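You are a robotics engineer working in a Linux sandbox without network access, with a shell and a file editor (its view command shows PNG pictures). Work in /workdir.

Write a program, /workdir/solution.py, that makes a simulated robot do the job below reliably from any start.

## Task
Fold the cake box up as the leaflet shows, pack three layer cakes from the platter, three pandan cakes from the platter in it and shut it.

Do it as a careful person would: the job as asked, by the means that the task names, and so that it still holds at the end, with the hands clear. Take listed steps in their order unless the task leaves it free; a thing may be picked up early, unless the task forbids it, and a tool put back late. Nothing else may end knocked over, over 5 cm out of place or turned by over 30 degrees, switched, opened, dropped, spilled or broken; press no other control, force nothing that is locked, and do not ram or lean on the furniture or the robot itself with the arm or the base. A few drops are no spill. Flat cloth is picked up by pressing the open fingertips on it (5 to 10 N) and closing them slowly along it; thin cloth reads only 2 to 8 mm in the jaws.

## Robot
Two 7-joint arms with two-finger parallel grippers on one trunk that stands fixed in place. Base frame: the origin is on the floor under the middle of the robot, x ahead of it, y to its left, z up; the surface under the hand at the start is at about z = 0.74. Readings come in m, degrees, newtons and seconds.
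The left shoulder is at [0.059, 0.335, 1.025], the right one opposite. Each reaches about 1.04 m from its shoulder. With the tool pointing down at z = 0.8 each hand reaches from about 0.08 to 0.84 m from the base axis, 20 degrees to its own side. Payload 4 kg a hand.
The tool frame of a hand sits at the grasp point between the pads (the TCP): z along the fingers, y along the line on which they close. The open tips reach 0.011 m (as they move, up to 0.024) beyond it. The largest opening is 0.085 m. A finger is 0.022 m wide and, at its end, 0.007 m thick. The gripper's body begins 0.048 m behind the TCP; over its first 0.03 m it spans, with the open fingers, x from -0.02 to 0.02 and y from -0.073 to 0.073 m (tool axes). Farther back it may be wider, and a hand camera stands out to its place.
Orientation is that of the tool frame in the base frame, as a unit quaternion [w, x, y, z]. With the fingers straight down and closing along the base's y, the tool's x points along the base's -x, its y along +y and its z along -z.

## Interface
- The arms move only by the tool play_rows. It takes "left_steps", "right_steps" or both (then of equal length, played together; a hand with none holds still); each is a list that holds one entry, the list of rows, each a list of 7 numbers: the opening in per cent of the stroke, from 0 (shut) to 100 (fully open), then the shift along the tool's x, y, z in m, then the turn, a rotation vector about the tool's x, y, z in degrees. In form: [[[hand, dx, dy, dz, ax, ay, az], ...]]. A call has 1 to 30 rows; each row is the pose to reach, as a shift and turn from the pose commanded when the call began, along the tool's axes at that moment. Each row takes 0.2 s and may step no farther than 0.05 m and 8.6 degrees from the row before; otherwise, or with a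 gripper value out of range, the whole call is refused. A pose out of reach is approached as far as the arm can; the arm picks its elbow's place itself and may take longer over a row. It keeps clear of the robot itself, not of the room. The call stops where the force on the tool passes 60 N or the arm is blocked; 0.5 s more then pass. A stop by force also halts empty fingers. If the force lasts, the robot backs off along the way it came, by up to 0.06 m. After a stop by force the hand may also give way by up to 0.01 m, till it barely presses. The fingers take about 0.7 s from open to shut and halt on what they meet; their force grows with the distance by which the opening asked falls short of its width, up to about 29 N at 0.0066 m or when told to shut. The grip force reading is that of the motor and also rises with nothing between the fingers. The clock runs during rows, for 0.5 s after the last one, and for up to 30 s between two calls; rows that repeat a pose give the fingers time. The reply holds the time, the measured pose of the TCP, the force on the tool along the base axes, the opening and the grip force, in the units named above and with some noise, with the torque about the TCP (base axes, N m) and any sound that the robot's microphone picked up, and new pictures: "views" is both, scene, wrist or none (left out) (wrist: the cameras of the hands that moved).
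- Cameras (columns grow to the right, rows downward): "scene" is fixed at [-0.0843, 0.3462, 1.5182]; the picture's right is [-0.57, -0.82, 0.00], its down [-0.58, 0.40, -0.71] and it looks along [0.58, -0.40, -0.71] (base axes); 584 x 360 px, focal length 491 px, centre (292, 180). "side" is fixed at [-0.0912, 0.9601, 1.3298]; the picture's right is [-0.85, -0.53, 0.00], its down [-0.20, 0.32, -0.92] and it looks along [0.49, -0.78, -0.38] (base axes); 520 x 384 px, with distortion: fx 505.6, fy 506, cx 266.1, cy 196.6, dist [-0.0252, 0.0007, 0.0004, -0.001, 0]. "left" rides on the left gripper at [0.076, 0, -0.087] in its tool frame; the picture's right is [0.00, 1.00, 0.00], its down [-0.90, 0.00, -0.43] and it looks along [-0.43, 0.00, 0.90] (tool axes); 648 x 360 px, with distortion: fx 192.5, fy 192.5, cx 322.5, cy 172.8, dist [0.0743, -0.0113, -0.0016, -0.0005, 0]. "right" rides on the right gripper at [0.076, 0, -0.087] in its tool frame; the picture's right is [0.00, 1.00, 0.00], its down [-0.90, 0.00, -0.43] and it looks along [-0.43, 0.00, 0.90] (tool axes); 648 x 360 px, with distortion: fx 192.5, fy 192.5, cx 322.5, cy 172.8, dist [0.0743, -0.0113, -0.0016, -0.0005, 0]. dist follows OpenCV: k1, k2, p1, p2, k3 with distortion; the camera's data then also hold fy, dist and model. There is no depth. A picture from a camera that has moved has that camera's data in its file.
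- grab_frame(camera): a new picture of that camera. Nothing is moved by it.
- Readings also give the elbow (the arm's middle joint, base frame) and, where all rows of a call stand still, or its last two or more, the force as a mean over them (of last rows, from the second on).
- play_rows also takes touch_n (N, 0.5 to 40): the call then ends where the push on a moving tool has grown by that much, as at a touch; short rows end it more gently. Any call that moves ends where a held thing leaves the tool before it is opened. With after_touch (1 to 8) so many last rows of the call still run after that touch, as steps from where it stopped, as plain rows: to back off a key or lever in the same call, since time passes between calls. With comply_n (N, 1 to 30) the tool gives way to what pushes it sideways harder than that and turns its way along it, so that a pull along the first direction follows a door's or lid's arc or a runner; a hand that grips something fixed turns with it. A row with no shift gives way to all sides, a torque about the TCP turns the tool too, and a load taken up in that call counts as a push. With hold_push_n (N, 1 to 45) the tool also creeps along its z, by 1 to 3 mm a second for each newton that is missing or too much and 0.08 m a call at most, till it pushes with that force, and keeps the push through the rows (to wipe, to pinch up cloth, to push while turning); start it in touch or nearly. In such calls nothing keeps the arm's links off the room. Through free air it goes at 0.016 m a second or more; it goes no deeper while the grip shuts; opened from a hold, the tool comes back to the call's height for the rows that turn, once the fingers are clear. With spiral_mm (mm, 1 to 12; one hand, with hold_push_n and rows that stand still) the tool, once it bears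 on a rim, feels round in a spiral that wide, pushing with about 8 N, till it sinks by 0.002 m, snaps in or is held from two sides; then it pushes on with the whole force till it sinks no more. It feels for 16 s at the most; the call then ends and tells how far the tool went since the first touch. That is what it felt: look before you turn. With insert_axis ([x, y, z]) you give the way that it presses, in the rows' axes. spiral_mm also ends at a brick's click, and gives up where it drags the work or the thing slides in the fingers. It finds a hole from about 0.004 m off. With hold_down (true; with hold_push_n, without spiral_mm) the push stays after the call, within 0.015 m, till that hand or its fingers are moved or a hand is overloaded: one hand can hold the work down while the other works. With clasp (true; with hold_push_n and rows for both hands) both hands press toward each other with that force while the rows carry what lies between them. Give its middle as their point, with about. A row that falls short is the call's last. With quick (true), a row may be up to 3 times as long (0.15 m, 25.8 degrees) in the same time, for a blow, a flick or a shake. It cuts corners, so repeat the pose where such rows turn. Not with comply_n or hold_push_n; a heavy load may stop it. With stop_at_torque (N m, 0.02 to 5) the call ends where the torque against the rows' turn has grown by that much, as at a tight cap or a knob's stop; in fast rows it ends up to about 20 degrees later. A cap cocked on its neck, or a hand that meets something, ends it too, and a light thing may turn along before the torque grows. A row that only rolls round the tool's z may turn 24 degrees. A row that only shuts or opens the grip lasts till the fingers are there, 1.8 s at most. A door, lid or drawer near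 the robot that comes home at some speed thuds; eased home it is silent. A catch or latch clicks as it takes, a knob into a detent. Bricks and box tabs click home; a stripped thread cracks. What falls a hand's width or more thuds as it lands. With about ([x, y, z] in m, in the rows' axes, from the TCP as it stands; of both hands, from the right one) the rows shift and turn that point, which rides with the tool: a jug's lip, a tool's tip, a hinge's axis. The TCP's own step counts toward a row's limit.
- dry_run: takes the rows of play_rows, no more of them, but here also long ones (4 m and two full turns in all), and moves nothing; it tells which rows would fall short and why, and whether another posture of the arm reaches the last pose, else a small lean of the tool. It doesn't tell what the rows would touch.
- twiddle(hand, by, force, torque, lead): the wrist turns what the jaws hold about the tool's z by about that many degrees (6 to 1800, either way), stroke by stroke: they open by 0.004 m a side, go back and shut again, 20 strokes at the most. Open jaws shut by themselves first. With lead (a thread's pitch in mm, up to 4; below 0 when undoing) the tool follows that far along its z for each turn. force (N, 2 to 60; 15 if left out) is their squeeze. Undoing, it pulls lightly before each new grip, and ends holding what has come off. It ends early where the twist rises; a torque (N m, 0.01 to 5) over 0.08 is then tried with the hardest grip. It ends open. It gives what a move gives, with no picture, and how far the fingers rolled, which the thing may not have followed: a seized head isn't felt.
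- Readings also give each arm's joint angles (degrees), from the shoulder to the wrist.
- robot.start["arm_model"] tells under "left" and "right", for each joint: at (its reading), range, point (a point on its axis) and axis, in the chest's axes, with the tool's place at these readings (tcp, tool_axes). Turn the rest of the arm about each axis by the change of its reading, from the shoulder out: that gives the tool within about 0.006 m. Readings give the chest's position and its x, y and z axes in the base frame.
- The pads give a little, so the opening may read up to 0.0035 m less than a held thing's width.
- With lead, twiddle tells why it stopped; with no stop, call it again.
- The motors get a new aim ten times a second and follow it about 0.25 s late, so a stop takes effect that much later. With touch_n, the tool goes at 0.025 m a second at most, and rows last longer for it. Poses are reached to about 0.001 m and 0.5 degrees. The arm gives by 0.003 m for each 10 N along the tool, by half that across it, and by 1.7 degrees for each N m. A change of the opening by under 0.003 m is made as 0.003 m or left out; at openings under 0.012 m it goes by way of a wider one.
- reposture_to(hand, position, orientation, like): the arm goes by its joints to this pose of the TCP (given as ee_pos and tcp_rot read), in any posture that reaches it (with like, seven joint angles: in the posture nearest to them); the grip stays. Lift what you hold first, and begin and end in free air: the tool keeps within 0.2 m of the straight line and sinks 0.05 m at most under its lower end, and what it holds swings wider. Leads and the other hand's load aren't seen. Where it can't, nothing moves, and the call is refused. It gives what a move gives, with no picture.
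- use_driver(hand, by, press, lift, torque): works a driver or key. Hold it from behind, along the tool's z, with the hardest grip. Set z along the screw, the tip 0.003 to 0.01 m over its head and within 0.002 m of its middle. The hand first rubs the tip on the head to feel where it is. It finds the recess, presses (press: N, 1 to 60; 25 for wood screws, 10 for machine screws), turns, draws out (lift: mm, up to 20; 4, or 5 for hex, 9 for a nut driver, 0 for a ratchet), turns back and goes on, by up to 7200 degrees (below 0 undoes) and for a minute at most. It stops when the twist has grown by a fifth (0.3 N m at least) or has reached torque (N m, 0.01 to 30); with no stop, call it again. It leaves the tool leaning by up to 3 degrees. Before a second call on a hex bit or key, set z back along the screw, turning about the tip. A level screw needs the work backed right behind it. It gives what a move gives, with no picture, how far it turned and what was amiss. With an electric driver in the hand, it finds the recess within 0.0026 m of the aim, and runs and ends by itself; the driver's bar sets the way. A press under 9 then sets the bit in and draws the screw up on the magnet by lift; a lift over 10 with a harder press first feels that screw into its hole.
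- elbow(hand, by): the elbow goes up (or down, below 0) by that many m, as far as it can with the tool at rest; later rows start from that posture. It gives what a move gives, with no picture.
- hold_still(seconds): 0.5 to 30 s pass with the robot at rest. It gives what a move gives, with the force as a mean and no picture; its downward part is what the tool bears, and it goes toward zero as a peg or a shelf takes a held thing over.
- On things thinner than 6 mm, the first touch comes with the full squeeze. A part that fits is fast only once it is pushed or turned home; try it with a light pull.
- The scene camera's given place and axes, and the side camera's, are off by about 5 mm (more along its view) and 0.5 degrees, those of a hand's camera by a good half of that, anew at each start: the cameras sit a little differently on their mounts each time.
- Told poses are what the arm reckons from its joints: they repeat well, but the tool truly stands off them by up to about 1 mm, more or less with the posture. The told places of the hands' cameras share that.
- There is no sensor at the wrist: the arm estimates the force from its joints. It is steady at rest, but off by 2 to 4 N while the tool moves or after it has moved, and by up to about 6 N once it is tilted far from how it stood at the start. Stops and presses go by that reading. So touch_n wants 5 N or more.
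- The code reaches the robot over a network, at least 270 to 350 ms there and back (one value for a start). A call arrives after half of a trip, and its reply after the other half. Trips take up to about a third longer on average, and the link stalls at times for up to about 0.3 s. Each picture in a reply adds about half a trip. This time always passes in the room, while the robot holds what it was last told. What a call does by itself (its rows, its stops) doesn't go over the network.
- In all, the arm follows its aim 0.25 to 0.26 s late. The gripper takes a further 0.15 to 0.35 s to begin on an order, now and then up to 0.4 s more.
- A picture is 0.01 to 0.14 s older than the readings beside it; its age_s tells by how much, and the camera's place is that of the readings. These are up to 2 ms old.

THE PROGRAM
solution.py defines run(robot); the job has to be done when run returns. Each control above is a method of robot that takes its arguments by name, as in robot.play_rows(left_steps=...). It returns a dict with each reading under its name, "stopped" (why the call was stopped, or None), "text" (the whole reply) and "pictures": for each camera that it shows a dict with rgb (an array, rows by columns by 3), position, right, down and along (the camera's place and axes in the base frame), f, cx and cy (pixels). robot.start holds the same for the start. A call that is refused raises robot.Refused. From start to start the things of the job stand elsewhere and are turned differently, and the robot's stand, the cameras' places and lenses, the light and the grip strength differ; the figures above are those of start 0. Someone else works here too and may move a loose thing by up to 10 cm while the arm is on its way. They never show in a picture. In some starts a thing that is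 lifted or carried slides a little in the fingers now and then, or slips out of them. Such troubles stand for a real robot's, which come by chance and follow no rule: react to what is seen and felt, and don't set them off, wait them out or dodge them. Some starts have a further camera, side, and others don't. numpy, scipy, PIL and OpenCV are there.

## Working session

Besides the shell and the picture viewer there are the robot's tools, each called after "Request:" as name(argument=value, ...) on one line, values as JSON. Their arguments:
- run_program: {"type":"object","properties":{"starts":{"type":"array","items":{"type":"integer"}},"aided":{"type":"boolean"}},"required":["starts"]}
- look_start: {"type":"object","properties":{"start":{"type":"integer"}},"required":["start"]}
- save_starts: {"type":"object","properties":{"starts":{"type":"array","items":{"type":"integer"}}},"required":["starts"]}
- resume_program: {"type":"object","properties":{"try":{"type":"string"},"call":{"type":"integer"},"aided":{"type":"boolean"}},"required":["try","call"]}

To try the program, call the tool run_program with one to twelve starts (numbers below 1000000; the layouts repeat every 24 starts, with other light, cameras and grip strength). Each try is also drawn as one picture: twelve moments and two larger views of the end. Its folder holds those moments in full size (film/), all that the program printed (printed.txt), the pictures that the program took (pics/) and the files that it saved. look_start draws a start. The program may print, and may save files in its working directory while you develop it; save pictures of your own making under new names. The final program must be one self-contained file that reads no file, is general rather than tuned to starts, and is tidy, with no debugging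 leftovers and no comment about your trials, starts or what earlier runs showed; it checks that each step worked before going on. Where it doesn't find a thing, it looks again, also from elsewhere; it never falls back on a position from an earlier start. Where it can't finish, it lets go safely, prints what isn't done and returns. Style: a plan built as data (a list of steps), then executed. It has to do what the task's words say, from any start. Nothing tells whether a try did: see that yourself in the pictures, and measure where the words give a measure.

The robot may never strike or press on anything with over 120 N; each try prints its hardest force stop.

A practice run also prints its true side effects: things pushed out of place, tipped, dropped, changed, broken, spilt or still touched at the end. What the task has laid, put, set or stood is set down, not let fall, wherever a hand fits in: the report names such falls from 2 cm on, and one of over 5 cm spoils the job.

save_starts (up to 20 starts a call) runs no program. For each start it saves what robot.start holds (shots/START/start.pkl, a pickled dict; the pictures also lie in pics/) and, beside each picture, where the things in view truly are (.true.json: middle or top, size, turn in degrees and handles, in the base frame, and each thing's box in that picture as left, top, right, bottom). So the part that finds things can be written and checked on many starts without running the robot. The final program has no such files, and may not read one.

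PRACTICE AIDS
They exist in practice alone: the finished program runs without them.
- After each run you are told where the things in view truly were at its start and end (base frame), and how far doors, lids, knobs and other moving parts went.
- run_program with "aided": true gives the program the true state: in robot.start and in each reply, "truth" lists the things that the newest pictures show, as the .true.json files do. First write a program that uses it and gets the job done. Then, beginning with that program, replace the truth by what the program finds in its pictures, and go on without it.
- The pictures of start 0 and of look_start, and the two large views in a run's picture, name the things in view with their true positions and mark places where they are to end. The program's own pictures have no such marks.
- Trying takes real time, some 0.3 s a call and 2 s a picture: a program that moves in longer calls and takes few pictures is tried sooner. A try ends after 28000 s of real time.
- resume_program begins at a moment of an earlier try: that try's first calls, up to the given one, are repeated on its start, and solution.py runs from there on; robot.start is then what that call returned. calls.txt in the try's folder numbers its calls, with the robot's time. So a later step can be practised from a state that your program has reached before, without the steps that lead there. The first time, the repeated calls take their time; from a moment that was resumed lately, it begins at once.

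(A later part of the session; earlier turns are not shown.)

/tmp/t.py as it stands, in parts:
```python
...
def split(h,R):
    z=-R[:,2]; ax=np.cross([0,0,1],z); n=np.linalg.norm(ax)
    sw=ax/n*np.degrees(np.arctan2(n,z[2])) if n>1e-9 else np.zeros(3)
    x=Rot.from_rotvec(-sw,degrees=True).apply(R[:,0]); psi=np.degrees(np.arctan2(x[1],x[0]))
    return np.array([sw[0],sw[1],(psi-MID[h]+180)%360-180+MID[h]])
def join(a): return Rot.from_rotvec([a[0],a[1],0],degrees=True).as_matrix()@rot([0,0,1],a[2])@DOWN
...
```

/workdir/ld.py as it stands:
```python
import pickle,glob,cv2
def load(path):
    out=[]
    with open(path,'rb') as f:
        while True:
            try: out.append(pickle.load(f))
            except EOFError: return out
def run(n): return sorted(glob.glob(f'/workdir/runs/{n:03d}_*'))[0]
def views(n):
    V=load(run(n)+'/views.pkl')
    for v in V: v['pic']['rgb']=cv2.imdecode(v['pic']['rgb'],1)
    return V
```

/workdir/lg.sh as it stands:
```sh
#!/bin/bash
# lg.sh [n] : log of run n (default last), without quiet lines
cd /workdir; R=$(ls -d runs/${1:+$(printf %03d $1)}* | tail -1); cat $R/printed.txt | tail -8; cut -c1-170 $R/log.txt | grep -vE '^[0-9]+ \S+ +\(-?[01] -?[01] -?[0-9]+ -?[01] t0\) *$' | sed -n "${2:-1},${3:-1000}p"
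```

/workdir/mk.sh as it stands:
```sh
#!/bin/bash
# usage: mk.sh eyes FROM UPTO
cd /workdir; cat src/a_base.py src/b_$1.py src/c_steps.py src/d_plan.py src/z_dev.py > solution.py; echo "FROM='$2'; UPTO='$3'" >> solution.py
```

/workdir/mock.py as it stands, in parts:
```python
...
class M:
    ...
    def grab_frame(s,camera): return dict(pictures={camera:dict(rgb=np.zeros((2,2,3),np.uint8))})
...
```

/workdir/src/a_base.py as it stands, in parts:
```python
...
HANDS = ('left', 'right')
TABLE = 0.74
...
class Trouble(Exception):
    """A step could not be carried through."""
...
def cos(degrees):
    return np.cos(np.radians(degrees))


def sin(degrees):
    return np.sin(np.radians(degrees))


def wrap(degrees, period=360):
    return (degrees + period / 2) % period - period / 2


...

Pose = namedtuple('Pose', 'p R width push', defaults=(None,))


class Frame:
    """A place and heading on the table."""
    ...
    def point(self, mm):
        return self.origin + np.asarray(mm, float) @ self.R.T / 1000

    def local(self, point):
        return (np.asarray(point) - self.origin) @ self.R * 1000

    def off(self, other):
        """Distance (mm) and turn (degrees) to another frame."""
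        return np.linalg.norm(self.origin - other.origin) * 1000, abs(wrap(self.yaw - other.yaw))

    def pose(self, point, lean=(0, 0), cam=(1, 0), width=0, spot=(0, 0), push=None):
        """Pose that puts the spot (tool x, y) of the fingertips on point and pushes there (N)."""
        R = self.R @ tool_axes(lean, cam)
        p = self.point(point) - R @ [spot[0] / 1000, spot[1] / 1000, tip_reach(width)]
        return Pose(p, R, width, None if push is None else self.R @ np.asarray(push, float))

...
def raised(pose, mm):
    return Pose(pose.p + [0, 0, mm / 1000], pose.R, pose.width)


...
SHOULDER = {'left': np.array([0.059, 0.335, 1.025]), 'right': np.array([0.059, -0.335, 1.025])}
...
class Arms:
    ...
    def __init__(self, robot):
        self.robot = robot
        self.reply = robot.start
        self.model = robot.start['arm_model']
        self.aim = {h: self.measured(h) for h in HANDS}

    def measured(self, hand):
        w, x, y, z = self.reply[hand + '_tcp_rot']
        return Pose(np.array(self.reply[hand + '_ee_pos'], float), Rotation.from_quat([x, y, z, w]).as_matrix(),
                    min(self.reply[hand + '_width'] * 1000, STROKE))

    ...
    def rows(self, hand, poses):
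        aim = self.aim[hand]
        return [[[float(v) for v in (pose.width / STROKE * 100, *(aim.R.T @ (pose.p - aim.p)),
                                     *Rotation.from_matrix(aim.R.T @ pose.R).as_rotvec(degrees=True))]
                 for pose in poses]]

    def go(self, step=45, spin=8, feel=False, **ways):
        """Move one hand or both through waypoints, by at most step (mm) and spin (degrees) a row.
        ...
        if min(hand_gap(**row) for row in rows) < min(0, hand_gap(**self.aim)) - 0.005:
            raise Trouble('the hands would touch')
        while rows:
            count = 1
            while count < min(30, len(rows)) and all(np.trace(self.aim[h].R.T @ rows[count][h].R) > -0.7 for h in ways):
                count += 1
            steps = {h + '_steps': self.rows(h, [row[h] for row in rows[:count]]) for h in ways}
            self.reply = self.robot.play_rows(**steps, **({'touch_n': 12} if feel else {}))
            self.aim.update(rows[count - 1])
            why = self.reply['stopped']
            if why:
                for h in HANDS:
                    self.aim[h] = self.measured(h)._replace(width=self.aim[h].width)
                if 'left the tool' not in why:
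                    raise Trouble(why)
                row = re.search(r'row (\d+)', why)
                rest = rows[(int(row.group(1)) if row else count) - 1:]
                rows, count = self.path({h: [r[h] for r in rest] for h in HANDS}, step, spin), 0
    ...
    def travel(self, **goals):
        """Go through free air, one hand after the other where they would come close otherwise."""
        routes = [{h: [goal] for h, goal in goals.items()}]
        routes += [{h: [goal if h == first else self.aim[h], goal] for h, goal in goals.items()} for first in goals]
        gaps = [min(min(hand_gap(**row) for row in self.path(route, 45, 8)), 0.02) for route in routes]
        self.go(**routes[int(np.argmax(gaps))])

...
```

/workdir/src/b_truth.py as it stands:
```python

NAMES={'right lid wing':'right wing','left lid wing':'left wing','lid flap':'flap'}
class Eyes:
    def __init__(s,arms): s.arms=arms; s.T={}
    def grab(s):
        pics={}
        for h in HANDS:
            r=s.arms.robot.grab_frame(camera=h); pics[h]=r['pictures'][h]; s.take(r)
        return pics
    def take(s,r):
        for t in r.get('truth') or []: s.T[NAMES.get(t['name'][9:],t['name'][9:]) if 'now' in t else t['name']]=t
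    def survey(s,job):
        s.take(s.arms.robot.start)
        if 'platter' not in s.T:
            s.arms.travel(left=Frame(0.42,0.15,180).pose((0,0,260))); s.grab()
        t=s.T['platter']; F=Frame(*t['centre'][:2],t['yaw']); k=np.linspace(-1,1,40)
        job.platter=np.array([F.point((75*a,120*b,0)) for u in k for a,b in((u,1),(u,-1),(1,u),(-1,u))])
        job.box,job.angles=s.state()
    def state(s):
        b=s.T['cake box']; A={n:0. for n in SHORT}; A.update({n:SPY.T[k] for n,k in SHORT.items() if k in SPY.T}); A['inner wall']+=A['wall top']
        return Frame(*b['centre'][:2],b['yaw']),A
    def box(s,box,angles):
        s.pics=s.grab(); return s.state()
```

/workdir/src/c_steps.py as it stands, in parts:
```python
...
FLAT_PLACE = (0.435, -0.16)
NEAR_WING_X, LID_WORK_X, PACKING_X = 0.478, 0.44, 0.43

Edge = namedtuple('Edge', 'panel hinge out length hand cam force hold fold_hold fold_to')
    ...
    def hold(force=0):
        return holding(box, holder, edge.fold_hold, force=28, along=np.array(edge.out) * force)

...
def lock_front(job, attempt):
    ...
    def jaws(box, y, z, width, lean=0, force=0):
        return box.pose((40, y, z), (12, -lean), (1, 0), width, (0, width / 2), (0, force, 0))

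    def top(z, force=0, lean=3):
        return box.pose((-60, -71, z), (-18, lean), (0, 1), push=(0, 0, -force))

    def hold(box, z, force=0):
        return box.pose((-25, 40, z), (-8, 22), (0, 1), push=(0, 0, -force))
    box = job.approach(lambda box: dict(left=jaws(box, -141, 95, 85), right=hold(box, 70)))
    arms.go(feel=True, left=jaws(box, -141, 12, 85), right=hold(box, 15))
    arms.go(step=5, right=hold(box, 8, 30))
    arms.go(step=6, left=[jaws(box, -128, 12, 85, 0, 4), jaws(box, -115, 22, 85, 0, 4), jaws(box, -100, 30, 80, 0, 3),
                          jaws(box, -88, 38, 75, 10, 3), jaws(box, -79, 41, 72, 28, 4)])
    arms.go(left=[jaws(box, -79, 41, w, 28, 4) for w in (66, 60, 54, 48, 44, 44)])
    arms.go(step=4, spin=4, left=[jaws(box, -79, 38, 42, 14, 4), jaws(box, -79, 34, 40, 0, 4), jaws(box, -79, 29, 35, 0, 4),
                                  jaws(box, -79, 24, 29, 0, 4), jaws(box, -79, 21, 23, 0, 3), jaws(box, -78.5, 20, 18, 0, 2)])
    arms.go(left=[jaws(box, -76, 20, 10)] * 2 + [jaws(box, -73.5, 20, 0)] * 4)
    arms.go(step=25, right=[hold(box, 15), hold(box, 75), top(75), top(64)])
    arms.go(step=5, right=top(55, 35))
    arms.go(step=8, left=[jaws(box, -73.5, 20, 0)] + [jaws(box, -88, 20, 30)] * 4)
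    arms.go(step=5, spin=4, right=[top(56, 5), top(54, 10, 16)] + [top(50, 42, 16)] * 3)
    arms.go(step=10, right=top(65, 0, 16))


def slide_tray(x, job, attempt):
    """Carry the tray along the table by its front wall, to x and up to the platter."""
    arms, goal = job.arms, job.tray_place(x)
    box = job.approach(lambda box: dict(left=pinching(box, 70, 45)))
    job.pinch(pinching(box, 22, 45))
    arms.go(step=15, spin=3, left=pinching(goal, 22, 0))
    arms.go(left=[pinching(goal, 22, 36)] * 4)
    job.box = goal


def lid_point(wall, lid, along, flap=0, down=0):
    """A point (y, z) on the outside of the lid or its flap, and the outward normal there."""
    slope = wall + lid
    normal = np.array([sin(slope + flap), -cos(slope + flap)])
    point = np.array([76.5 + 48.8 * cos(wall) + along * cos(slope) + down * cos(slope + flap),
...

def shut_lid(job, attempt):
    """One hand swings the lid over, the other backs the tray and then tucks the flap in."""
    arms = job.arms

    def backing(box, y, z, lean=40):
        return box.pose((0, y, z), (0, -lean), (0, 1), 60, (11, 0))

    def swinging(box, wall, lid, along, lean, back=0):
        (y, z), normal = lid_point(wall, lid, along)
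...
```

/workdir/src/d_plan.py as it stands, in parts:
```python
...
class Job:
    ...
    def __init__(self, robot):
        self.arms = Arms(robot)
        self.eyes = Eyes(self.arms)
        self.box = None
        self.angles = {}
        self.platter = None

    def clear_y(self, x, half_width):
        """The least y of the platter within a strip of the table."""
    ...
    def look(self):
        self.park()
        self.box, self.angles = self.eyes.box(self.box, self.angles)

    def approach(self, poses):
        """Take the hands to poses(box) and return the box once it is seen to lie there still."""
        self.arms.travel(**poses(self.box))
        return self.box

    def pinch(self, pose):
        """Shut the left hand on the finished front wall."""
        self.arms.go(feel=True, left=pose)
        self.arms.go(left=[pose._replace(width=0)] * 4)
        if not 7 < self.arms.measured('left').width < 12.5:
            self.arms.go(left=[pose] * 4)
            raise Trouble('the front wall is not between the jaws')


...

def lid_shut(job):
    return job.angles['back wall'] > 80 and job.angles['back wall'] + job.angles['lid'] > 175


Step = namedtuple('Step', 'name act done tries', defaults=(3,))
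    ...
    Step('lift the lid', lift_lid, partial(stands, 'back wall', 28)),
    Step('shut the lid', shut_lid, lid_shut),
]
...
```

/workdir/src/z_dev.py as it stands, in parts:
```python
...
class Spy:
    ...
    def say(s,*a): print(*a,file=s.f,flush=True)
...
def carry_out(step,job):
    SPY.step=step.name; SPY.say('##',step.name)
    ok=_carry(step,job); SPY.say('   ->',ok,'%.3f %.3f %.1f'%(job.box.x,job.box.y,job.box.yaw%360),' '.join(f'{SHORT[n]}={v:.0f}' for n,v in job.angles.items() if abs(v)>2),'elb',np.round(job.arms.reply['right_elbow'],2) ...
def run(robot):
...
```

```bash
cd /workdir; python3 - <<'E'
p='src/a_base.py'; s=open(p).read()
s=s.replace("        self.aim = {h: self.measured(h) for h in HANDS}\n","        self.aim = {h: self.measured(h) for h in HANDS}\n        self.clicks = 0\n",1)
s=s.replace("            self.aim.update(rows[count - 1])\n","            self.clicks += str(self.reply.get('heard')).count('click')\n            self.aim.update(rows[count - 1])\n")
s=s.replace("Pose = namedtuple('Pose', 'p R width push', defaults=(None,))","Pose = namedtuple('Pose', 'p R width push', defaults=(None,))\nCake = namedtuple('Cake', 'kind at foot')")
open(p,'w').write(s)

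p='src/c_steps.py'; s=open(p).read()
i=s.index("    def hold(box, z, force=0):\n        return box.pose((-25, 40"); j=s.index("def slide_tray")
s=s[:i]+'''    def hold(box, z, force=0):
        return box.pose((-15, 32, z), (-8, 22), (0, 1), push=(0, 0, -force))

    def behind(box, angle, back=0, force=0):
        return jaws(box, -78 - 56 * cos(angle) - back, max(8, 56 * sin(angle) - 8 - max(0, angle - 40) / 2), 85, 0, force)

    def astride(width):
        return [jaws(box, -73.5 - width / 2, 20, width)] * 4
    start = min(job.angles['front wall'], 60)
    box = job.approach(lambda box: dict(left=raised(behind(box, start, 13), 70), right=hold(box, 70)))
    arms.go(feel=True, left=behind(box, start, 13), right=hold(box, 15))
    arms.go(step=5, right=hold(box, 8, 30))
    arms.go(step=6, left=[behind(box, a, 0, 4) for a in np.linspace(start, 65, 4)]
            + [jaws(box, -88, 38, 75, 10, 3), jaws(box, -79, 41, 72, 28, 4)])
    arms.go(left=[jaws(box, -79, 41, w, 28, 4) for w in (66, 60, 54, 48, 44, 44)])
    arms.go(step=4, spin=4, left=[jaws(box, -79, 38, 42, 14, 4), jaws(box, -79, 34, 40, 0, 4), jaws(box, -79, 29, 35, 0, 4),
                                  jaws(box, -79, 24, 29, 0, 4), jaws(box, -79, 21, 23, 0, 3), jaws(box, -78.5, 20, 18, 0, 2)])
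    arms.go(left=[jaws(box, -76, 20, 10)] * 2 + astride(0))
    arms.go(step=25, right=[hold(box, 15), hold(box, 75), top(75), top(64)])
    arms.clicks = 0
    arms.go(step=5, right=top(55, 38))
    for width in (13, 0, 13, 0, 13):
        if arms.clicks < 2 or width:
            arms.go(left=astride(width))
        if arms.clicks >= 2 and width:
            break
    arms.go(step=5, spin=4, right=[top(56, 5), top(54, 10, 16)] + [top(50, 42, 16)] * 3)
    arms.go(left=astride(36))
    arms.go(step=10, right=top(65, 0, 16))


'''+s[j:]
s=s.replace('''def shut_lid(job''','''def cake_grip(at, z, width):
    """The left hand over a place, its jaws closing along the place's y."""
    return at.pose((0, 0, z), width=width)


def grip_place(cake, others):
    """The cake's place, turned so that the wrist is at ease and the fingers have room."""
    at, width = cake.at, CAKE_SIZE[cake.kind][1]
    ease = np.degrees(np.arctan2(at.y - SHOULDER['left'][1], at.x - SHOULDER['left'][0])) - 80
    places = [Frame(at.x, at.y, ease + wrap(at.yaw + a - ease, 180)) for a in range(0, 180, 180 if cake.kind == 'layer' else 15)]

    def room(place):
        fingers = place.point([(x, s * (width / 2 + y), 0) for x in (-11, 0, 11) for y in (7, 20) for s in (1, -1)])
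        return min(8, np.linalg.norm(fingers[:, None, :2] - others[None, :, :2], axis=2).min() * 1000)
    return max(places, key=lambda place: room(place) - abs(place.yaw - ease) / 100)


def pack_cake(seat, job, attempt):
    """Take a cake with a light grip and set it down at its seat in the box."""
    arms, width = job.arms, CAKE_SIZE[seat.kind][1]
    cake = job.loose_cake(seat.kind)
    for _ in range(4):
        at = grip_place(cake, job.obstacles(cake))
        arms.travel(left=cake_grip(at, 100, width + 14))
        arms.go(left=cake_grip(at, 62 if job.in_box(cake) else 45, width + 14))
        before, cake = cake, job.cake_near(cake)
        if cake.at.off(before.at)[0] < 8:
            break
    at, z, grip = grip_place(cake, job.obstacles(cake)), cake.foot + 9, width - 4 - attempt / 2
    arms.go(left=cake_grip(at, 62 if job.in_box(cake) else 45, width + 14))
    arms.go(feel=True, left=cake_grip(at, z, width + 14))
    arms.go(left=[cake_grip(at, z, grip)] * 3)
    arms.go(step=20, left=cake_grip(at, CARRYING_HEIGHT, grip))
    job.check_grip()
    goal = Frame(*job.box.point((seat.x, seat.y, 0))[:2], job.box.yaw + seat.turn)
    arms.go(step=35, left=cake_grip(goal, CARRYING_HEIGHT, grip))
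    job.check_grip()
    arms.go(step=15, left=cake_grip(goal, 12.5, grip))
    arms.go(left=[cake_grip(goal, 12.5, width + 5)] * 3)
    arms.go(step=20, left=cake_grip(goal, CARRYING_HEIGHT, width + 5))


def shut_lid(job''')
s=s.replace("NEAR_WING_X, LID_WORK_X, PACKING_X = 0.478, 0.44, 0.43\n","""NEAR_WING_X, LID_WORK_X = 0.478, 0.44
CARRYING_HEIGHT = 74
CAKE_SIZE = {'layer': (42, 30), 'pandan': (40, 40)}

Seat = namedtuple('Seat', 'kind x y turn')
SEATS = [Seat('layer', -52, 2, 0), Seat('layer', 0, 2, 0), Seat('layer', 52, 2, 0),
         Seat('pandan', -31, 44, 90), Seat('pandan', 31, 44, 90), Seat('pandan', 0, -39, 90)]
""")
open(p,'w').write(s)

p='src/d_plan.py'; s=open(p).read()
s=s.replace("        self.platter = None\n","        self.platter = None\n        self.cakes = []\n",1)
s=s.replace("        self.box, self.angles = self.eyes.box(self.box, self.angles)\n","        self.box, self.angles = self.eyes.box(self.box, self.angles)\n        self.cakes = self.eyes.cakes(self)\n")
s=s.replace('''    def pinch(self, pose):''','''    def in_box(self, cake):
        x, y, _ = self.box.local(cake.at.origin)
        return abs(x) < 90 and abs(y) < 76

    def seated(self, cake):
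        x, y, _ = self.box.local(cake.at.origin)
        return any(seat.kind == cake.kind and np.hypot(x - seat.x, y - seat.y) < 12 for seat in SEATS)

    def loose_cake(self, kind):
        """The next cake to pack: one that lies astray in the box, else the nearest one."""
        loose = [c for c in self.cakes if c.kind == kind and not self.seated(c)]
        if not loose:
            raise Trouble(f'no {kind} cake is in sight')
        return min(loose, key=lambda c: c.at.off(self.box)[0])

    def cake_near(self, cake):
        """The same cake in a new picture."""
        self.cakes = self.eyes.cakes(self, fresh=True)
        loose = [c for c in self.cakes if c.kind == cake.kind and not self.seated(c)]
        if not loose:
            raise Trouble(f'the {cake.kind} cake is gone')
        return min(loose, key=lambda c: c.at.off(cake.at)[0])

    def obstacles(self, cake):
        """Points on the outlines of the tray and of all other cakes."""
        angles = np.arange(0, 360, 4)
        ring = np.stack([cos(angles), sin(angles), 0 * angles], 1)
        square = ring / np.abs(ring).max(1, keepdims=True)
        return np.vstack([self.box.point(square * (90, 70, 0))]
                         + [c.at.point((square if c.kind == 'layer' else ring) * (*CAKE_SIZE[c.kind], 0) / 2)
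                            for c in self.cakes if c is not cake])

    def check_grip(self):
        if self.arms.reply['left_gripper_force'] < 0.45:
            raise Trouble('no cake is felt between the jaws')

    def pinch(self, pose):''')
s=s.replace('''def lid_shut(job):''','''def taken(seat, job):
    return any(c.kind == seat.kind and np.hypot(*(job.box.local(c.at.origin)[:2] - (seat.x, seat.y))) < 12 for c in job.cakes)


def lid_shut(job):''')
s=s.replace("    Step('shut the lid'","    *[Step(f'pack {seat.kind} cake {n % 3 + 1}', partial(pack_cake, seat), partial(taken, seat), 5) for n, seat in enumerate(SEATS)],\n    Step('shut the lid'")
open(p,'w').write(s)

p='src/b_truth.py'; s=open(p).read()
s=s.replace("        return Frame(*b['centre'][:2],b['yaw']),A","""        F=Frame(*b['centre'][:2],b['yaw'])
        if 'lid' in s.T:
            y,z=F.local(s.T['lid']['centre'])[1:]; w=np.arange(0,100,0.5); l=s.T['lid']['now']
            A['back wall']=w[np.argmin(np.hypot(76.5+48.8*cos(w)+71*cos(w+l)-y,1.5+48.8*sin(w)+71*sin(w+l)-z))]
        return F,A
    def cakes(s,job,fresh=False):
        if fresh: s.last=s.arms.robot.grab_frame(camera='left')
        return [Cake(t['name'][:-5],Frame(*t['centre'][:2],t['yaw']),(t['foot_top_z'][0]-TABLE)*1000) for t in s.last['truth'] if t['name'].endswith(' cake')]""")
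s=s.replace("pics[h]=r['pictures'][h]; s.take(r)","pics[h]=r['pictures'][h]; s.take(r); s.last=r")
open(p,'w').write(s)
p='src/z_dev.py'; s=open(p).read()
s=s.replace("            snd=[l","""            for t in r.get('truth') or []:
                if t['name'].endswith(' cake') and fr.f_code.co_name in('pack_cake',) and np.hypot(*(np.array(t['centre'])-r['left_ee_pos'])[:2])<0.025: F+=' cake%s t%d'%(np.round((np.array(t['centre'])-r['left_ee_pos'])*1000),t['tilt'])
            if fr.f_code.co_name=='pack_cake': F+=' w%.1f g%.1f'%(r['left_width']*1000,r['left_gripper_force'])
            snd=[l""")
open(p,'w').write(s)
E
./mk.sh truth "lock the front wall" ""; python3 mock2.py 0 | cut -c1-300; sed -n 30,40p runs/054_start0/calls.txt
```

```text
30 48.9 s play_rows
31 51.3 s play_rows
32 56.2 s play_rows
33 57.8 s play_rows
34 59.4 s play_rows
35 60.8 s play_rows
36 64.7 s play_rows
37 65.0 s grab_frame
38 65.5 s grab_frame
39 69.5 s play_rows
40 72.5 s play_rowsTraceback (most recent call last):
  File "/workdir/mock2.py", line 46, in <module>
    try: step.act(job,0); job.park()
         ~~~~~~~~^^^^^^^
  File "/workdir/solution.py", line 497, in lock_front
    start = min(job.angles['front wall'], 60)
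                ~~~~~~~~~~^^^^^^^^^^^^^^
KeyError: 'front wall'
```

```bash
cd /workdir; sed -i "s/; job.park()$/; job.angles={'front wall':27}; job.park()/" mock2.py; ./mk.sh truth "" ""; python3 mock2.py 0 | cut -c1-300
```

```text
0 flat y -0.160 tray y -0.004 calls 246 time 564 leaf 0.638 raise_edge:388 wall -0.566 <lambda>:43
     raise_edge:388 gap 6; fold_edge:415 gap -1; fold_edge:416 gap 0
```

Request:
run_program(starts=[0,21,8], aided=true)

```text
start 0: the program ran to its end; ended at 863 s after 401 calls; force stops 0; side effects: none; picture: runs/055_start0/film.png
truly, at the start (base frame, m): cake box middle [0.507, -0.184, 0.741], turned -159.0 degrees; layer cake middle [0.502, 0.212, 0.755], turned -82.0 degrees; cake box inside top [0.507, -0.185, 0.743], turned -159.0 degrees; layer cake middle [0.363, 0.197, 0.755], turned -80.0 degrees; layer cake middle [0.433, 0.204, 0.755], turned -89.0 degrees; pandan cake middle [0.37, 0.127, 0.755], turned -84.0 degrees; pandan cake middle [0.51, 0.142, 0.755], turned 16.0 degrees; pandan cake middle [0.44, 0.135, 0.755], turned -34.0 degrees; platter middle [0.436, 0.171, 0.746], turned -84.0 degrees; cake box front wall middle [0.47, -0.089, 0.741], turned to -0.0 degrees (shut 90.0, open 0.0); cake box right front ear middle [0.362, -0.13, 0.741], turned to -0.0 degrees (shut 90.0, open 0.0); cake box wall top middle [0.46, -0.064, 0.741], turned to -0.0 degrees (shut 90.0, open 0.0); cake box right side middle [0.399, -0.226, 0.741], turned to 0.0 degrees (shut 90.0, open 0.0); cake box inner wall middle [0.45, -0.038, 0.741], turned to 0.0 degrees (shut 90.0, open 0.0); cake box left front ear middle [0.578, -0.046, 0.741], turned to -0.0 degrees (shut 90.0, open 0.0); cake box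 back wall middle [0.544, -0.278, 0.741], turned to -0.0 degrees (shut 90.0, open 0.0)
truly, at the end (base frame, m): cake box middle [0.436, 0.002, 0.741], turned 179.0 degrees; layer cake middle [0.49, -0.004, 0.754], turned 179.0 degrees; cake box inside top [0.436, 0.001, 0.743], turned 179.0 degrees; layer cake middle [0.437, -0.002, 0.754], turned 179.0 degrees; layer cake middle [0.385, -0.001, 0.754], turned 179.0 degrees; pandan cake middle [0.467, -0.044, 0.754], turned -15.0 degrees; pandan cake middle [0.405, -0.043, 0.754], turned -63.0 degrees; pandan cake middle [0.437, 0.041, 0.754], turned 29.0 degrees; cake box wall top middle [0.437, 0.076, 0.791], turned to 87.5 degrees (shut 90.0, open 0.0); cake box lid flap middle [0.437, 0.068, 0.773], turned to 88.1 degrees (shut 90.0, open 0.0); cake box front wall middle [0.438, 0.079, 0.766], turned to 89.4 degrees (shut 90.0, open 0.0); cake box inner wall middle [0.437, 0.072, 0.767], turned to 91.6 degrees (shut 90.0, open 0.0); cake box right front ear middle [0.375, 0.077, 0.766], turned to 89.6 degrees (shut 90.0, open 0.0); cake box lid middle [0.436, -0.005, 0.792], turned to 91.4 degrees (shut 90.0, open 0.0); cake box left front ear middle [0.5, 0.075, 0.766], turned to 89.6 degrees (shut 90.0, open 0.0); platter middle [0.436, 0.171, 0.746], turned -84.0 degrees
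truly, parts that move: cake box front wall turns from 90 (shut) to 0 (open) degrees: -0 at the start, -0 to 90.6 on the way, 89.4 at the end; cake box right front ear turns from 90 (shut) to 0 (open) degrees: -0 at the start, -75.1 to 169.1 on the way, 89.6 at the end; cake box wall top turns from 90 (shut) to 0 (open) degrees: -0 at the start, -0 to 95 on the way, 87.5 at the end; cake box right side turns from 90 (shut) to 0 (open) degrees: 0 at the start, 0 to 160.3 on the way, 89.8 at the end; cake box inner wall turns from 90 (shut) to 0 (open) degrees: 0 at the start, -0.1 to 154.4 on the way, 91.6 at the end; cake box left front ear turns from 90 (shut) to 0 (open) degrees: -0 at the start, -76.8 to 168.2 on the way, 89.6 at the end; cake box back wall turns from 90 (shut) to 0 (open) degrees: -0 at the start, -0.1 to 90.5 on the way, 87.3 at the end; cake box lid turns from 90 (shut) to 0 (open) degrees: 0 at the start, -0.4 to 91.4 on the way, 91.4 at the end

start 21: the program ran to its end; ended at 162 s after 75 calls; force stops 0; side effects: none; picture: runs/055_start21/film.png
truly, at the start (base frame, m): cake box middle [0.519, -0.319, 0.741], turned 168.0 degrees; layer cake middle [0.54, -0.07, 0.755], turned 115.0 degrees; cake box inside top [0.519, -0.321, 0.743], turned 168.0 degrees; layer cake middle [0.604, -0.042, 0.755], turned 108.0 degrees; layer cake middle [0.669, -0.014, 0.755], turned 117.0 degrees; pandan cake middle [0.577, 0.022, 0.755], turned 163.0 degrees; pandan cake middle [0.512, -0.005, 0.755], turned -147.0 degrees; pandan cake middle [0.641, 0.05, 0.755], turned 113.0 degrees; platter middle [0.591, -0.011, 0.746], turned 113.0 degrees; cake box front wall middle [0.541, -0.22, 0.741], turned to -0.0 degrees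 (shut 90.0, open 0.0); cake box left side middle [0.633, -0.344, 0.741], turned to 0.0 degrees (shut 90.0, open 0.0); cake box wall top middle [0.547, -0.193, 0.741], turned to -0.0 degrees (shut 90.0, open 0.0); cake box left front ear middle [0.655, -0.244, 0.741], turned to -0.0 degrees (shut 90.0, open 0.0); cake box back wall middle [0.498, -0.418, 0.741], turned to -0.0 degrees (shut 90.0, open 0.0); cake box inner wall middle [0.553, -0.166, 0.741], turned to -0.0 degrees (shut 90.0, open 0.0); cake box right side middle [0.406, -0.294, 0.741], turned to 0.0 degrees (shut 90.0, open 0.0)
truly, at the end (base frame, m): cake box middle [0.444, -0.326, 0.742], turned 178.0 degrees; layer cake middle [0.54, -0.07, 0.755], turned 115.0 degrees; cake box inside top [0.444, -0.328, 0.743], turned 178.0 degrees; layer cake middle [0.604, -0.042, 0.755], turned 108.0 degrees; layer cake middle [0.669, -0.014, 0.755], turned 117.0 degrees; pandan cake middle [0.577, 0.022, 0.755], turned 163.0 degrees; pandan cake middle [0.512, -0.005, 0.755], turned -147.0 degrees; pandan cake middle [0.641, 0.05, 0.755], turned 113.0 degrees; cake box right front ear middle [0.337, -0.226, 0.764], turned to -36.3 degrees (shut 90.0, open 0.0); cake box inner wall middle [0.45, -0.17, 0.742], turned to 0.0 degrees (shut 90.0, open 0.0); cake box wall top middle [0.449, -0.197, 0.742], turned to 0.1 degrees (shut 90.0, open 0.0); cake box front wall middle [0.448, -0.225, 0.742], turned to 0.0 degrees (shut 90.0, open 0.0); cake box lid middle [0.437, -0.524, 0.742], turned to -0.0 degrees (shut 90.0, open 0.0); cake box left lid wing middle [0.542, -0.531, 0.742], turned to 0.0 degrees (shut 90.0, open 0.0); cake box back wall middle [0.44, -0.428, 0.742], turned to -0.0 degrees (shut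 90.0, open 0.0); cake box right side middle [0.35, -0.323, 0.766], turned to 84.4 degrees (shut 90.0, open 0.0)
truly, parts that move: cake box front wall turns from 90 (shut) to 0 (open) degrees: -0 at the start, -0 to 0.1 on the way, 0 at the end; cake box left side turns from 90 (shut) to 0 (open) degrees: 0 at the start, 0 to 0 on the way, 0 at the end; cake box wall top turns from 90 (shut) to 0 (open) degrees: -0 at the start, -0 to 0.1 on the way, 0.1 at the end; cake box left front ear turns from 90 (shut) to 0 (open) degrees: -0 at the start, -0 to -0 on the way, 0 at the end; cake box back wall turns from 90 (shut) to 0 (open) degrees: -0 at the start, -0 to -0 on the way, -0 at the end; cake box inner wall turns from 90 (shut) to 0 (open) degrees: -0 at the start, -0 to -0 on the way, 0 at the end; cake box right side turns from 90 (shut) to 0 (open) degrees: 0 at the start, 0 to 160.4 on the way, 84.4 at the end; cake box lid turns from 90 (shut) to 0 (open) degrees: 0 at the start, 0 to 0 on the way, -0 at the end
raise the left side: stopped in row 7 (left hand): the arm was blocked; the commanded pose is now the measured one
raise the left side: stopped in row 7 (left hand): the arm was blocked; the commanded pose is now the measured one
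raise the left side: stopped in row 7 (left hand): the arm was blocked; the commanded pose is now the measured one
TROUBLE the left hand fell short

start 8: the program ran to its end; ended at 26 s after 19 calls; force stops 0; side effects: none; picture: runs/055_start8/film.png
truly, at the start (base frame, m): cake box middle [0.445, -0.152, 0.741], turned 172.0 degrees; layer cake middle [0.334, 0.21, 0.755], turned -76.0 degrees; cake box inside top [0.445, -0.154, 0.743], turned 172.0 degrees; layer cake middle [0.403, 0.222, 0.755], turned -85.0 degrees; layer cake middle [0.472, 0.234, 0.755], turned -78.0 degrees; pandan cake middle [0.415, 0.153, 0.755], turned -30.0 degrees; pandan cake middle [0.484, 0.165, 0.755], turned 20.0 degrees; pandan cake middle [0.346, 0.141, 0.755], turned -80.0 degrees; cake box left side middle [0.56, -0.168, 0.741], turned to 0.0 degrees (shut 90.0, open 0.0); cake box leaflet middle [0.733, -0.21, 0.873], turned -92.0 degrees; cake box left front ear middle [0.574, -0.066, 0.741], turned to -0.0 degrees (shut 90.0, open 0.0); cake box left back ear middle [0.547, -0.267, 0.741], turned to 0.0 degrees (shut 90.0, open 0.0); cake box front wall middle [0.458, -0.052, 0.741], turned to -0.0 degrees (shut 90.0, open 0.0); cake box back wall middle [0.432, -0.253, 0.741], turned to -0.0 degrees (shut 90.0, open 0.0); cake box wall top middle [0.462, -0.024, 0.741], turned to -0.0 degrees (shut 90.0, open 0.0); cake box inner wall middle [0.466, 0.003, 0.741], turned to -0.0 degrees (shut 90.0, open 0.0)
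truly, at the end (base frame, m): cake box middle [0.437, -0.158, 0.742], turned 178.0 degrees; layer cake middle [0.334, 0.21, 0.755], turned -76.0 degrees; cake box inside top [0.437, -0.16, 0.743], turned 178.0 degrees; layer cake middle [0.403, 0.222, 0.755], turned -85.0 degrees; layer cake middle [0.472, 0.234, 0.755], turned -78.0 degrees; pandan cake middle [0.415, 0.153, 0.755], turned -30.0 degrees; pandan cake middle [0.484, 0.165, 0.755], turned 20.0 degrees; pandan cake middle [0.346, 0.141, 0.755], turned -80.0 degrees; cake box right front ear middle [0.325, -0.052, 0.742], turned to 0.0 degrees (shut 90.0, open 0.0); cake box right side middle [0.321, -0.154, 0.742], turned to 0.0 degrees (shut 90.0, open 0.0); cake box front wall middle [0.44, -0.057, 0.741], turned to 0.0 degrees (shut 90.0, open 0.0); cake box back wall middle [0.433, -0.26, 0.742], turned to -0.0 degrees (shut 90.0, open 0.0); cake box wall top middle [0.441, -0.029, 0.742], turned to 0.1 degrees (shut 90.0, open 0.0); cake box inner wall middle [0.442, -0.002, 0.742], turned to 0.0 degrees (shut 90.0, open 0.0); cake box left back ear middle [0.549, -0.263, 0.742], turned to 0.0 degrees (shut 90.0, open 0.0); cake box right back ear middle [0.317, -0.255, 0.742], turned to 0.0 degrees (shut 90.0, open 0.0)
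truly, parts that move: cake box left side turns from 90 (shut) to 0 (open) degrees: 0 at the start, 0 to 0 on the way, 0 at the end; cake box left front ear turns from 90 (shut) to 0 (open) degrees: -0 at the start, -0 to -0 on the way, 0 at the end; cake box left back ear turns from 90 (shut) to 0 (open) degrees: 0 at the start, 0 to 0 on the way, 0 at the end; cake box front wall turns from 90 (shut) to 0 (open) degrees: -0 at the start, -0 to -0 on the way, 0 at the end; cake box back wall turns from 90 (shut) to 0 (open) degrees: -0 at the start, -0 to -0 on the way, -0 at the end; cake box wall top turns from 90 (shut) to 0 (open) degrees: -0 at the start, -0 to 0.1 on the way, 0.1 at the end; cake box inner wall turns from 90 (shut) to 0 (open) degrees: -0 at the start, -0 to -0 on the way, 0 at the end; cake box lid turns from 90 (shut) to 0 (open) degrees: 0 at the start, 0 to 0 on the way, 0 at the end
raise the right side: the left hand fell short
TROUBLE the right hand fell short
```

```bash
cd /workdir; cat > sm.py <<'E'
"""short summary of runs: per step the number of attempts and what was odd"""
import sys,glob,re
for n in sys.argv[1:]:
    R=sorted(glob.glob(f'/workdir/runs/{int(n):03d}_*'))[0]; print('==',R[-14:]); print(''.join(l[:150]+'\n' for l in open(R+'/printed.txt').read().split('\n') if l),end='')
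    try: T=open(R+'/log.txt').read()
    except FileNotFoundError: continue
    out=[]; last=''
    for blk in T.split('## ')[1:]:
        L=blk.strip().split('\n'); tries=sum(1 for l in L if re.match(r'\d+ TRY',l)); last=L[-1] if '->' in L[-1] else last
        odd=[l[:140] for l in L if ('stopped' in l and 'left the tool' not in l) or 'short' in l or 'thud' in l or 'elbow' in l]
        if tries!=1 or odd: out.append(f'{L[0]} x{tries}'+''.join('\n     '+o for o in odd[:3]))
    print('; '.join(out)); print(last[:200])
E
python3 - <<'E'
p='/workdir/src/z_dev.py'; s=open(p).read()
s=s.replace("    ok=_carry(step,job);","    def act(job,attempt,f=step.act): SPY.say(SPY.n,'TRY',attempt); return f(job,attempt)\n    ok=_carry(step._replace(act=act),job);")
open(p,'w').write(s)
E
for r in 55 56 57; do ./lg.sh $r | grep -E "^(Not|[a-z].*:|TROUBLE|   ->)" | tail -3 | cut -c1-200; done
```

```text
raise the right side: the left hand fell short
TROUBLE the right hand fell short
   -> True 0.437 -0.158 178.0  elb [ 0.17 -0.34  1.43]ls: cannot access 'runs/056*': No such file or directory
cat: /printed.txt: No such file or directory
cut: /log.txt: No such file or directory
ls: cannot access 'runs/057*': No such file or directory
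cat: /printed.txt: No such file or directory
cut: /log.txt: No such file or directory
```

```bash
cd /workdir; nproc; cat > lg.sh <<'E'
#!/bin/bash
# lg.sh run start : log without quiet lines
cd /workdir; R=$(ls -d runs/$(printf %03d $1)_start${2:-*} | tail -1); cat $R/printed.txt | tail -8 | cut -c1-200; cut -c1-170 $R/log.txt | grep -vE '^[0-9]+ \S+ +\(-?[01] -?[01] -?[0-9]+ -?[01] t0\) *$'
E
sed -i "s/def run(n): .*/def run(n,s='*'): return sorted(glob.glob(f'\/workdir\/runs\/{n:03d}_start{s}'))[0]/; s/def views(n):/def views(n,s='*'):/; s/load(run(n)+/load(run(n,s)+/" ld.py
./lg.sh 55 8; ./lg.sh 55 21 | tail -22; python3 - <<'E'
from ld import *
import numpy as np
for s,ns in((8,range(14,20)),(21,range(50,60))):
    for n,r in load(run(55,s)+'/log.pkl'):
        if n in ns: print(s,n,r['left_ee_pos'],r['left_joint angles'],r['right_ee_pos'],r['right_joint angles'],[l for l in r['text'].split('\n') if not l.startswith(('left_','right_','chest','clock','left j','right j'))])
E
```

```text
2
raise the right side: the left hand fell short
TROUBLE the right hand fell short
1 survey:287  (445 -152 1 172 t0)  
## lay the blank ready
11 slide_blank:352  (0 0 1 0 t0) l2,-1,10 r-0,2,8 
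12 slide_blank:353  (6 7 1 6 t0) l-2,-3,10 r2,-1,8 
13 slide_blank:354  (7 7 2 6 t0)  
   -> True 0.437 -0.158 178.0  elb [ 0.17 -0.34  1.43]
## raise the right side
18 approach:679  (0 0 2 0 t0)  left hand out of reach, approached as far as the arm can: row 9 (row 9: joint 6, 7 at its end (1 is at the shoulder); short by 0.017 m and 
29 raise_edge:383  (-2 -0 1 0 t0) l19,-0,1 r-3,2,40 
30 raise_edge:384 RS=23 (-3 -0 1 0 t0) l16,2,1 r-4,2,40 
31 raise_edge:385 RS=7 (-3 -0 1 0 t0) r-4,2,41 
32 raise_edge:388 RS=61 (-3 -0 1 0 t0) l8,-1,4 r-4,2,40 
33 raise_edge:391 RS=28 (-3 -0 1 0 t0) r-4,2,40 
   -> True 0.441 -0.326 178.0 RS=28 elb [ 0.18 -0.44  1.42]
## fold the right side
41 fold_edge:411  (0 0 1 0 t0) r2,1,26 
42 fold_edge:412 RS=135 (0 0 1 0 t0) l6,-0,3 r-1,2,26 
43 fold_edge:415 RS=160 RFE=-76 RBE=-75 (0 0 1 0 t0) l2,1,18 r1,1,26 
44 fold_edge:416 RS=123 RFE=-36 RBE=-36 (-2 1 1 0 t0)  stopped in row 5 (left hand): the held thing left the tool; the commanded pose is now the measured one
45 fold_edge:416 RS=84 (-2 -0 1 0 t0) r3,4,28 
46 fold_edge:418  (-2 -0 2 0 t0)  
   -> True 0.443 -0.326 178.0 RS=84 RFE=-36 RBE=-36 elb [ 0.18 -0.43  1.42]
## raise the left side
53 raise_edge:376  (0 0 2 0 t0) r0,4,3 
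54 raise_edge:378  (0 0 1 0 t0) l-1,1,19 r-1,4,3 
55 raise_edge:379  (-1 -0 1 0 t0) r1,3,4 stopped in row 7 (left hand): the arm was blocked; the commanded pose is now the measured one
63 raise_edge:378  (0 0 1 0 t0) l0,-2,24 
64 raise_edge:379  (0 0 1 0 t0)  stopped in row 7 (left hand): the arm was blocked; the commanded pose is now the measured one
72 raise_edge:378  (0 0 1 0 t0) l1,-4,21 
73 raise_edge:379  (0 0 1 0 t0)  stopped in row 7 (left hand): the arm was blocked; the commanded pose is now the measured one
8 14 [0.4353, -0.0499, 0.8699] [78.8, 53.5, 72.0, 94.5, -65.4, 73.9, -172.6] [0.4341, -0.3253, 0.8706] [-13.0, 24.2, -5.1, 114.5, -14.1, 44.0, 18.8] []
8 15 [0.4093, -0.01, 0.9992] [85.1, 59.1, 102.5, 82.7, -60.0, 104.4, -175.2] [0.4598, -0.3447, 0.9997] [-2.8, 15.3, -0.5, 97.4, 0.0, 67.5, 2.2] []
8 18 [0.338, -0.074, 0.9071] [92.7, 82.1, 118.0, 91.3, -80.3, 117.3, -175.5] [0.4463, -0.2224, 0.8984] [4.4, 22.1, 2.0, 112.1, -23.7, 47.0, -41.4] ['left hand out of reach, approached as far as the arm can: row 9 (row 9: joint 6, 7 at its end (1 is at the shoulder); short by 0.017 m and 0.0 degrees)']
8 19 [0.3383, -0.074, 0.9074] [92.6, 82.0, 118.0, 91.2, -80.2, 117.3, -175.5] [0.4354, -0.2181, 0.936] [5.3, 17.3, 2.5, 110.8, -22.2, 52.5, -44.4] []
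21 51 [0.4396, -0.3033, 0.8306] [38.0, 60.3, -32.1, 63.0, 14.6, 39.5, 32.5] [0.6042, -0.3107, 0.827] [-7.8, 45.9, -17.4, 82.3, 15.5, 54.3, -15.6] []
21 52 [0.4384, -0.304, 0.7757] [38.4, 64.7, -31.0, 64.4, 15.5, 33.9, 33.1] [0.6036, -0.3106, 0.7723] [-6.9, 50.6, -15.7, 84.4, 16.6, 47.4, -16.5] []
21 53 [0.4387, -0.3037, 0.7691] [38.4, 65.2, -30.9, 64.5, 15.6, 33.4, 33.2] [0.6044, -0.3112, 0.7626] [-6.9, 51.5, -15.4, 84.6, 16.8, 46.2, -16.6] []
21 54 [0.4386, -0.304, 0.7687] [38.3, 65.5, -31.0, 64.2, 15.6, 33.5, 33.5] [0.6044, -0.3111, 0.7626] [-6.9, 51.5, -15.4, 84.5, 16.8, 46.2, -16.6] []
21 55 [0.4393, -0.3034, 0.7692] [37.7, 64.9, -31.1, 66.4, 15.8, 30.5, 33.6] [0.6041, -0.3108, 0.7625] [-6.9, 51.5, -15.4, 84.5, 16.8, 46.3, -16.5] ['stops so far: 1', 'stopped in row 7 (left hand): the arm was blocked; the commanded pose is now the measured one']
21 56 [0.4366, -0.2989, 0.8674] [36.9, 56.5, -33.1, 65.0, 13.8, 39.9, 32.6] [0.6043, -0.3108, 0.8704] [-7.8, 42.4, -17.3, 79.7, 13.6, 59.9, -14.0] ['stops so far: 1']
21 57 [0.4167, -0.1652, 0.991] [36.3, 48.5, -45.9, 54.1, 33.1, 84.8, 109.9] [0.4628, -0.5115, 0.9997] [-38.0, 21.8, -19.5, 89.5, 7.7, 69.9, 15.3] ['stops so far: 1']
```

```bash
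cd /workdir; ./lg.sh 55 0 | sed -n '/## lock/,/## move/p;/## lift/,$p' | cut -c1-130 | awk '/pack layer cake 2/{s=1} /pack pandan cake 3/{s=0} !s'
```

```text
## lock the front wall
173 lock_front:500  (0 0 1 0 t0) r2,-0,28 
174 lock_front:501 FW=90 (0 0 1 0 t0) l-3,-3,-3 r2,0,29 
175 lock_front:503 RFE=92 (0 0 1 0 t0) r2,-0,28 
176 lock_front:504 RFE=90 TOP=24 IW=122 (0 0 1 1 t0) l-0,-3,15 r1,0,28 
177 lock_front:506 TOP=39 IW=125 (0 0 1 1 t0) l-1,1,8 r1,0,28 
178 lock_front:507 TOP=58 IW=121 LFE=90 RS=88 LS=88 (0 1 2 0 t0)  
179 lock_front:509 TOP=60 IW=120 (0 1 2 0 t0) r2,1,37 
180 lock_front:512 TOP=88 IW=92 LS=89 RS=89 (0 1 2 0 t0) r0,2,32 heard: click, click 
181 lock_front:515 TOP=95 IW=85 (0 1 2 0 t0) r1,4,45 
182 lock_front:516  (0 0 2 0 t0) r1,4,45 
183 lock_front:517 TOP=94 (2 1 2 0 t0)  
   -> True 0.431 -0.167 181.0 FW=89 TOP=94 IW=179 RS=90 LS=90 RFE=90 LFE=90 RBE=91 LBE=91 elb [ 0.17 -0.35  1.43]
## move the tray
## lift the lid
285 pinch:721 IW=91 (1 2 2 0 t0)  
286 lift_lid:554  (1 -2 22 0 t14)  
287 lift_lid:555  (1 -2 22 0 t14)  
288 lift_lid:556 LID=5 (-0 2 3 0 t0)  
289 lift_lid:557 LID=13 (-0 2 4 0 t1)  
290 lift_lid:559  (-0 2 3 0 t0)  
291 lift_lid:561 TOP=88 (-0 2 1 0 t0)  
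293 park:669 LID=0 (-0 2 1 0 t0)  
   -> True 0.436 -0.006 179.0 FW=89 TOP=88 IW=179 RS=90 LS=90 RFE=90 LFE=90 RBE=91 LBE=91 BW=35 RW=92 LW=92 FL=68 elb [ 0.19 -0.3 
## pack layer cake 1
296 pack_cake:587  (0 0 1 0 t0)  cake[  -0.    0. -107.] t0 w44.4 g0.1 
297 pack_cake:588  (0 0 1 0 t0)  cake[ -0.   0. -53.] t0 w44.4 g0.1 
299 pack_cake:593  (0 0 1 0 t0)  cake[ -0.   0. -53.] t0 w44.4 g0.0 
300 pack_cake:594  (0 0 1 0 t0)  cake[  0.   1. -21.] t0 w44.4 g0.1 
301 pack_cake:595  (0 0 1 0 t0)  cake[  0.   0. -23.] t0 w26.4 g3.6 
302 pack_cake:596  (0 0 1 0 t0)  cake[  1.   1. -23.] t0 w26.4 g3.2 
303 pack_cake:599 BW=35 (0 0 1 0 t0)  cake[  2.  -1. -23.] t0 w26.4 g3.1 
304 pack_cake:601  (0 0 1 0 t0)  cake[  1.  -1. -23.] t0 w26.4 g3.6 stopped in row 5 (left hand): the held thing left the tool; th
305 pack_cake:601  (0 0 1 0 t0)  cake[  1.  -1. -23.] t0 w26.4 g3.4 
306 pack_cake:602  (0 0 1 0 t0)  cake[  1.  -1. -22.] t0 w35.1 g0.1 
307 pack_cake:603  (0 0 1 0 t0) l-4,-1,-3 cake[  1.  -1. -84.] t0 w35.1 g0.1 
   -> True 0.436 -0.006 179.0 FW=89 TOP=88 IW=179 RS=90 LS=90 RFE=90 LFE=90 RBE=91 LBE=90 BW=35 RW=92 LW=92 FL=68 elb [ 0.19 -0.3 
## pack pandan cake 3
372 pack_cake:587  (0 0 1 0 t0)  cake[  -0.    1. -105.] t0 w53.6 g0.1 
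373 pack_cake:588  (0 0 1 0 t0)  cake[  0.   1. -50.] t0 w53.6 g0.1 
375 pack_cake:593  (0 0 1 0 t0)  cake[ -0.   0. -51.] t0 w53.6 g0.2 
376 pack_cake:594  (0 0 1 0 t0)  cake[ -0.  -0. -19.] t0 w53.6 g0.0 
377 pack_cake:595  (0 0 1 0 t0)  cake[  1.   0. -22.] t0 w36.8 g2.4 
378 pack_cake:596  (0 0 1 0 t0)  cake[  1.   1. -22.] t0 w36.8 g1.6 
379 pack_cake:599  (0 0 1 0 t0)  cake[  0.   0. -22.] t0 w36.8 g1.7 
380 pack_cake:601  (0 0 1 0 t0)  cake[ -0.   0. -21.] t0 w36.8 g1.5 
381 pack_cake:602  (0 0 1 0 t0)  cake[ -0.  -0. -20.] t0 w45.2 g0.0 
382 pack_cake:603  (0 0 1 0 t0)  cake[ -0.  -0. -82.] t0 w45.2 g0.1 
   -> True 0.436 -0.006 179.0 FW=89 TOP=88 IW=179 RS=90 LS=90 RFE=90 LFE=90 RBE=91 LBE=90 BW=35 RW=92 LW=92 FL=68 elb [ 0.19 -0.3 
## shut the lid
389 shut_lid:627 LID=64 BW=90 (0 0 1 0 t0)  
391 shut_lid:631 LID=61 (0 -6 1 0 t0)  
392 shut_lid:632 FL=94 (0 -6 1 0 t0) l-4,-3,-0 
393 shut_lid:634 FL=117 BW=88 LID=76 (0 -6 1 0 t0) l-1,-5,-0 r-1,5,5 
394 shut_lid:635 BW=89 FL=95 LID=80 (0 -7 1 0 t0)  stopped in row 6 (right hand): the held thing left the tool; the commanded pose
395 shut_lid:635  (0 -7 1 0 t0)  
396 shut_lid:636 FL=89 LID=91 (0 -7 1 0 t0)  
397 shut_lid:637 BW=87 RBE=90 (0 -8 1 0 t0)  
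398 park:668 LBE=90 (0 -8 1 0 t0)  
   -> True 0.436 0.002 179.0 FW=89 TOP=88 IW=179 RS=90 LS=90 RFE=90 LFE=90 RBE=90 LBE=90 BW=88 LID=91 RW=92 LW=92 FL=88 elb [ 0.19
```

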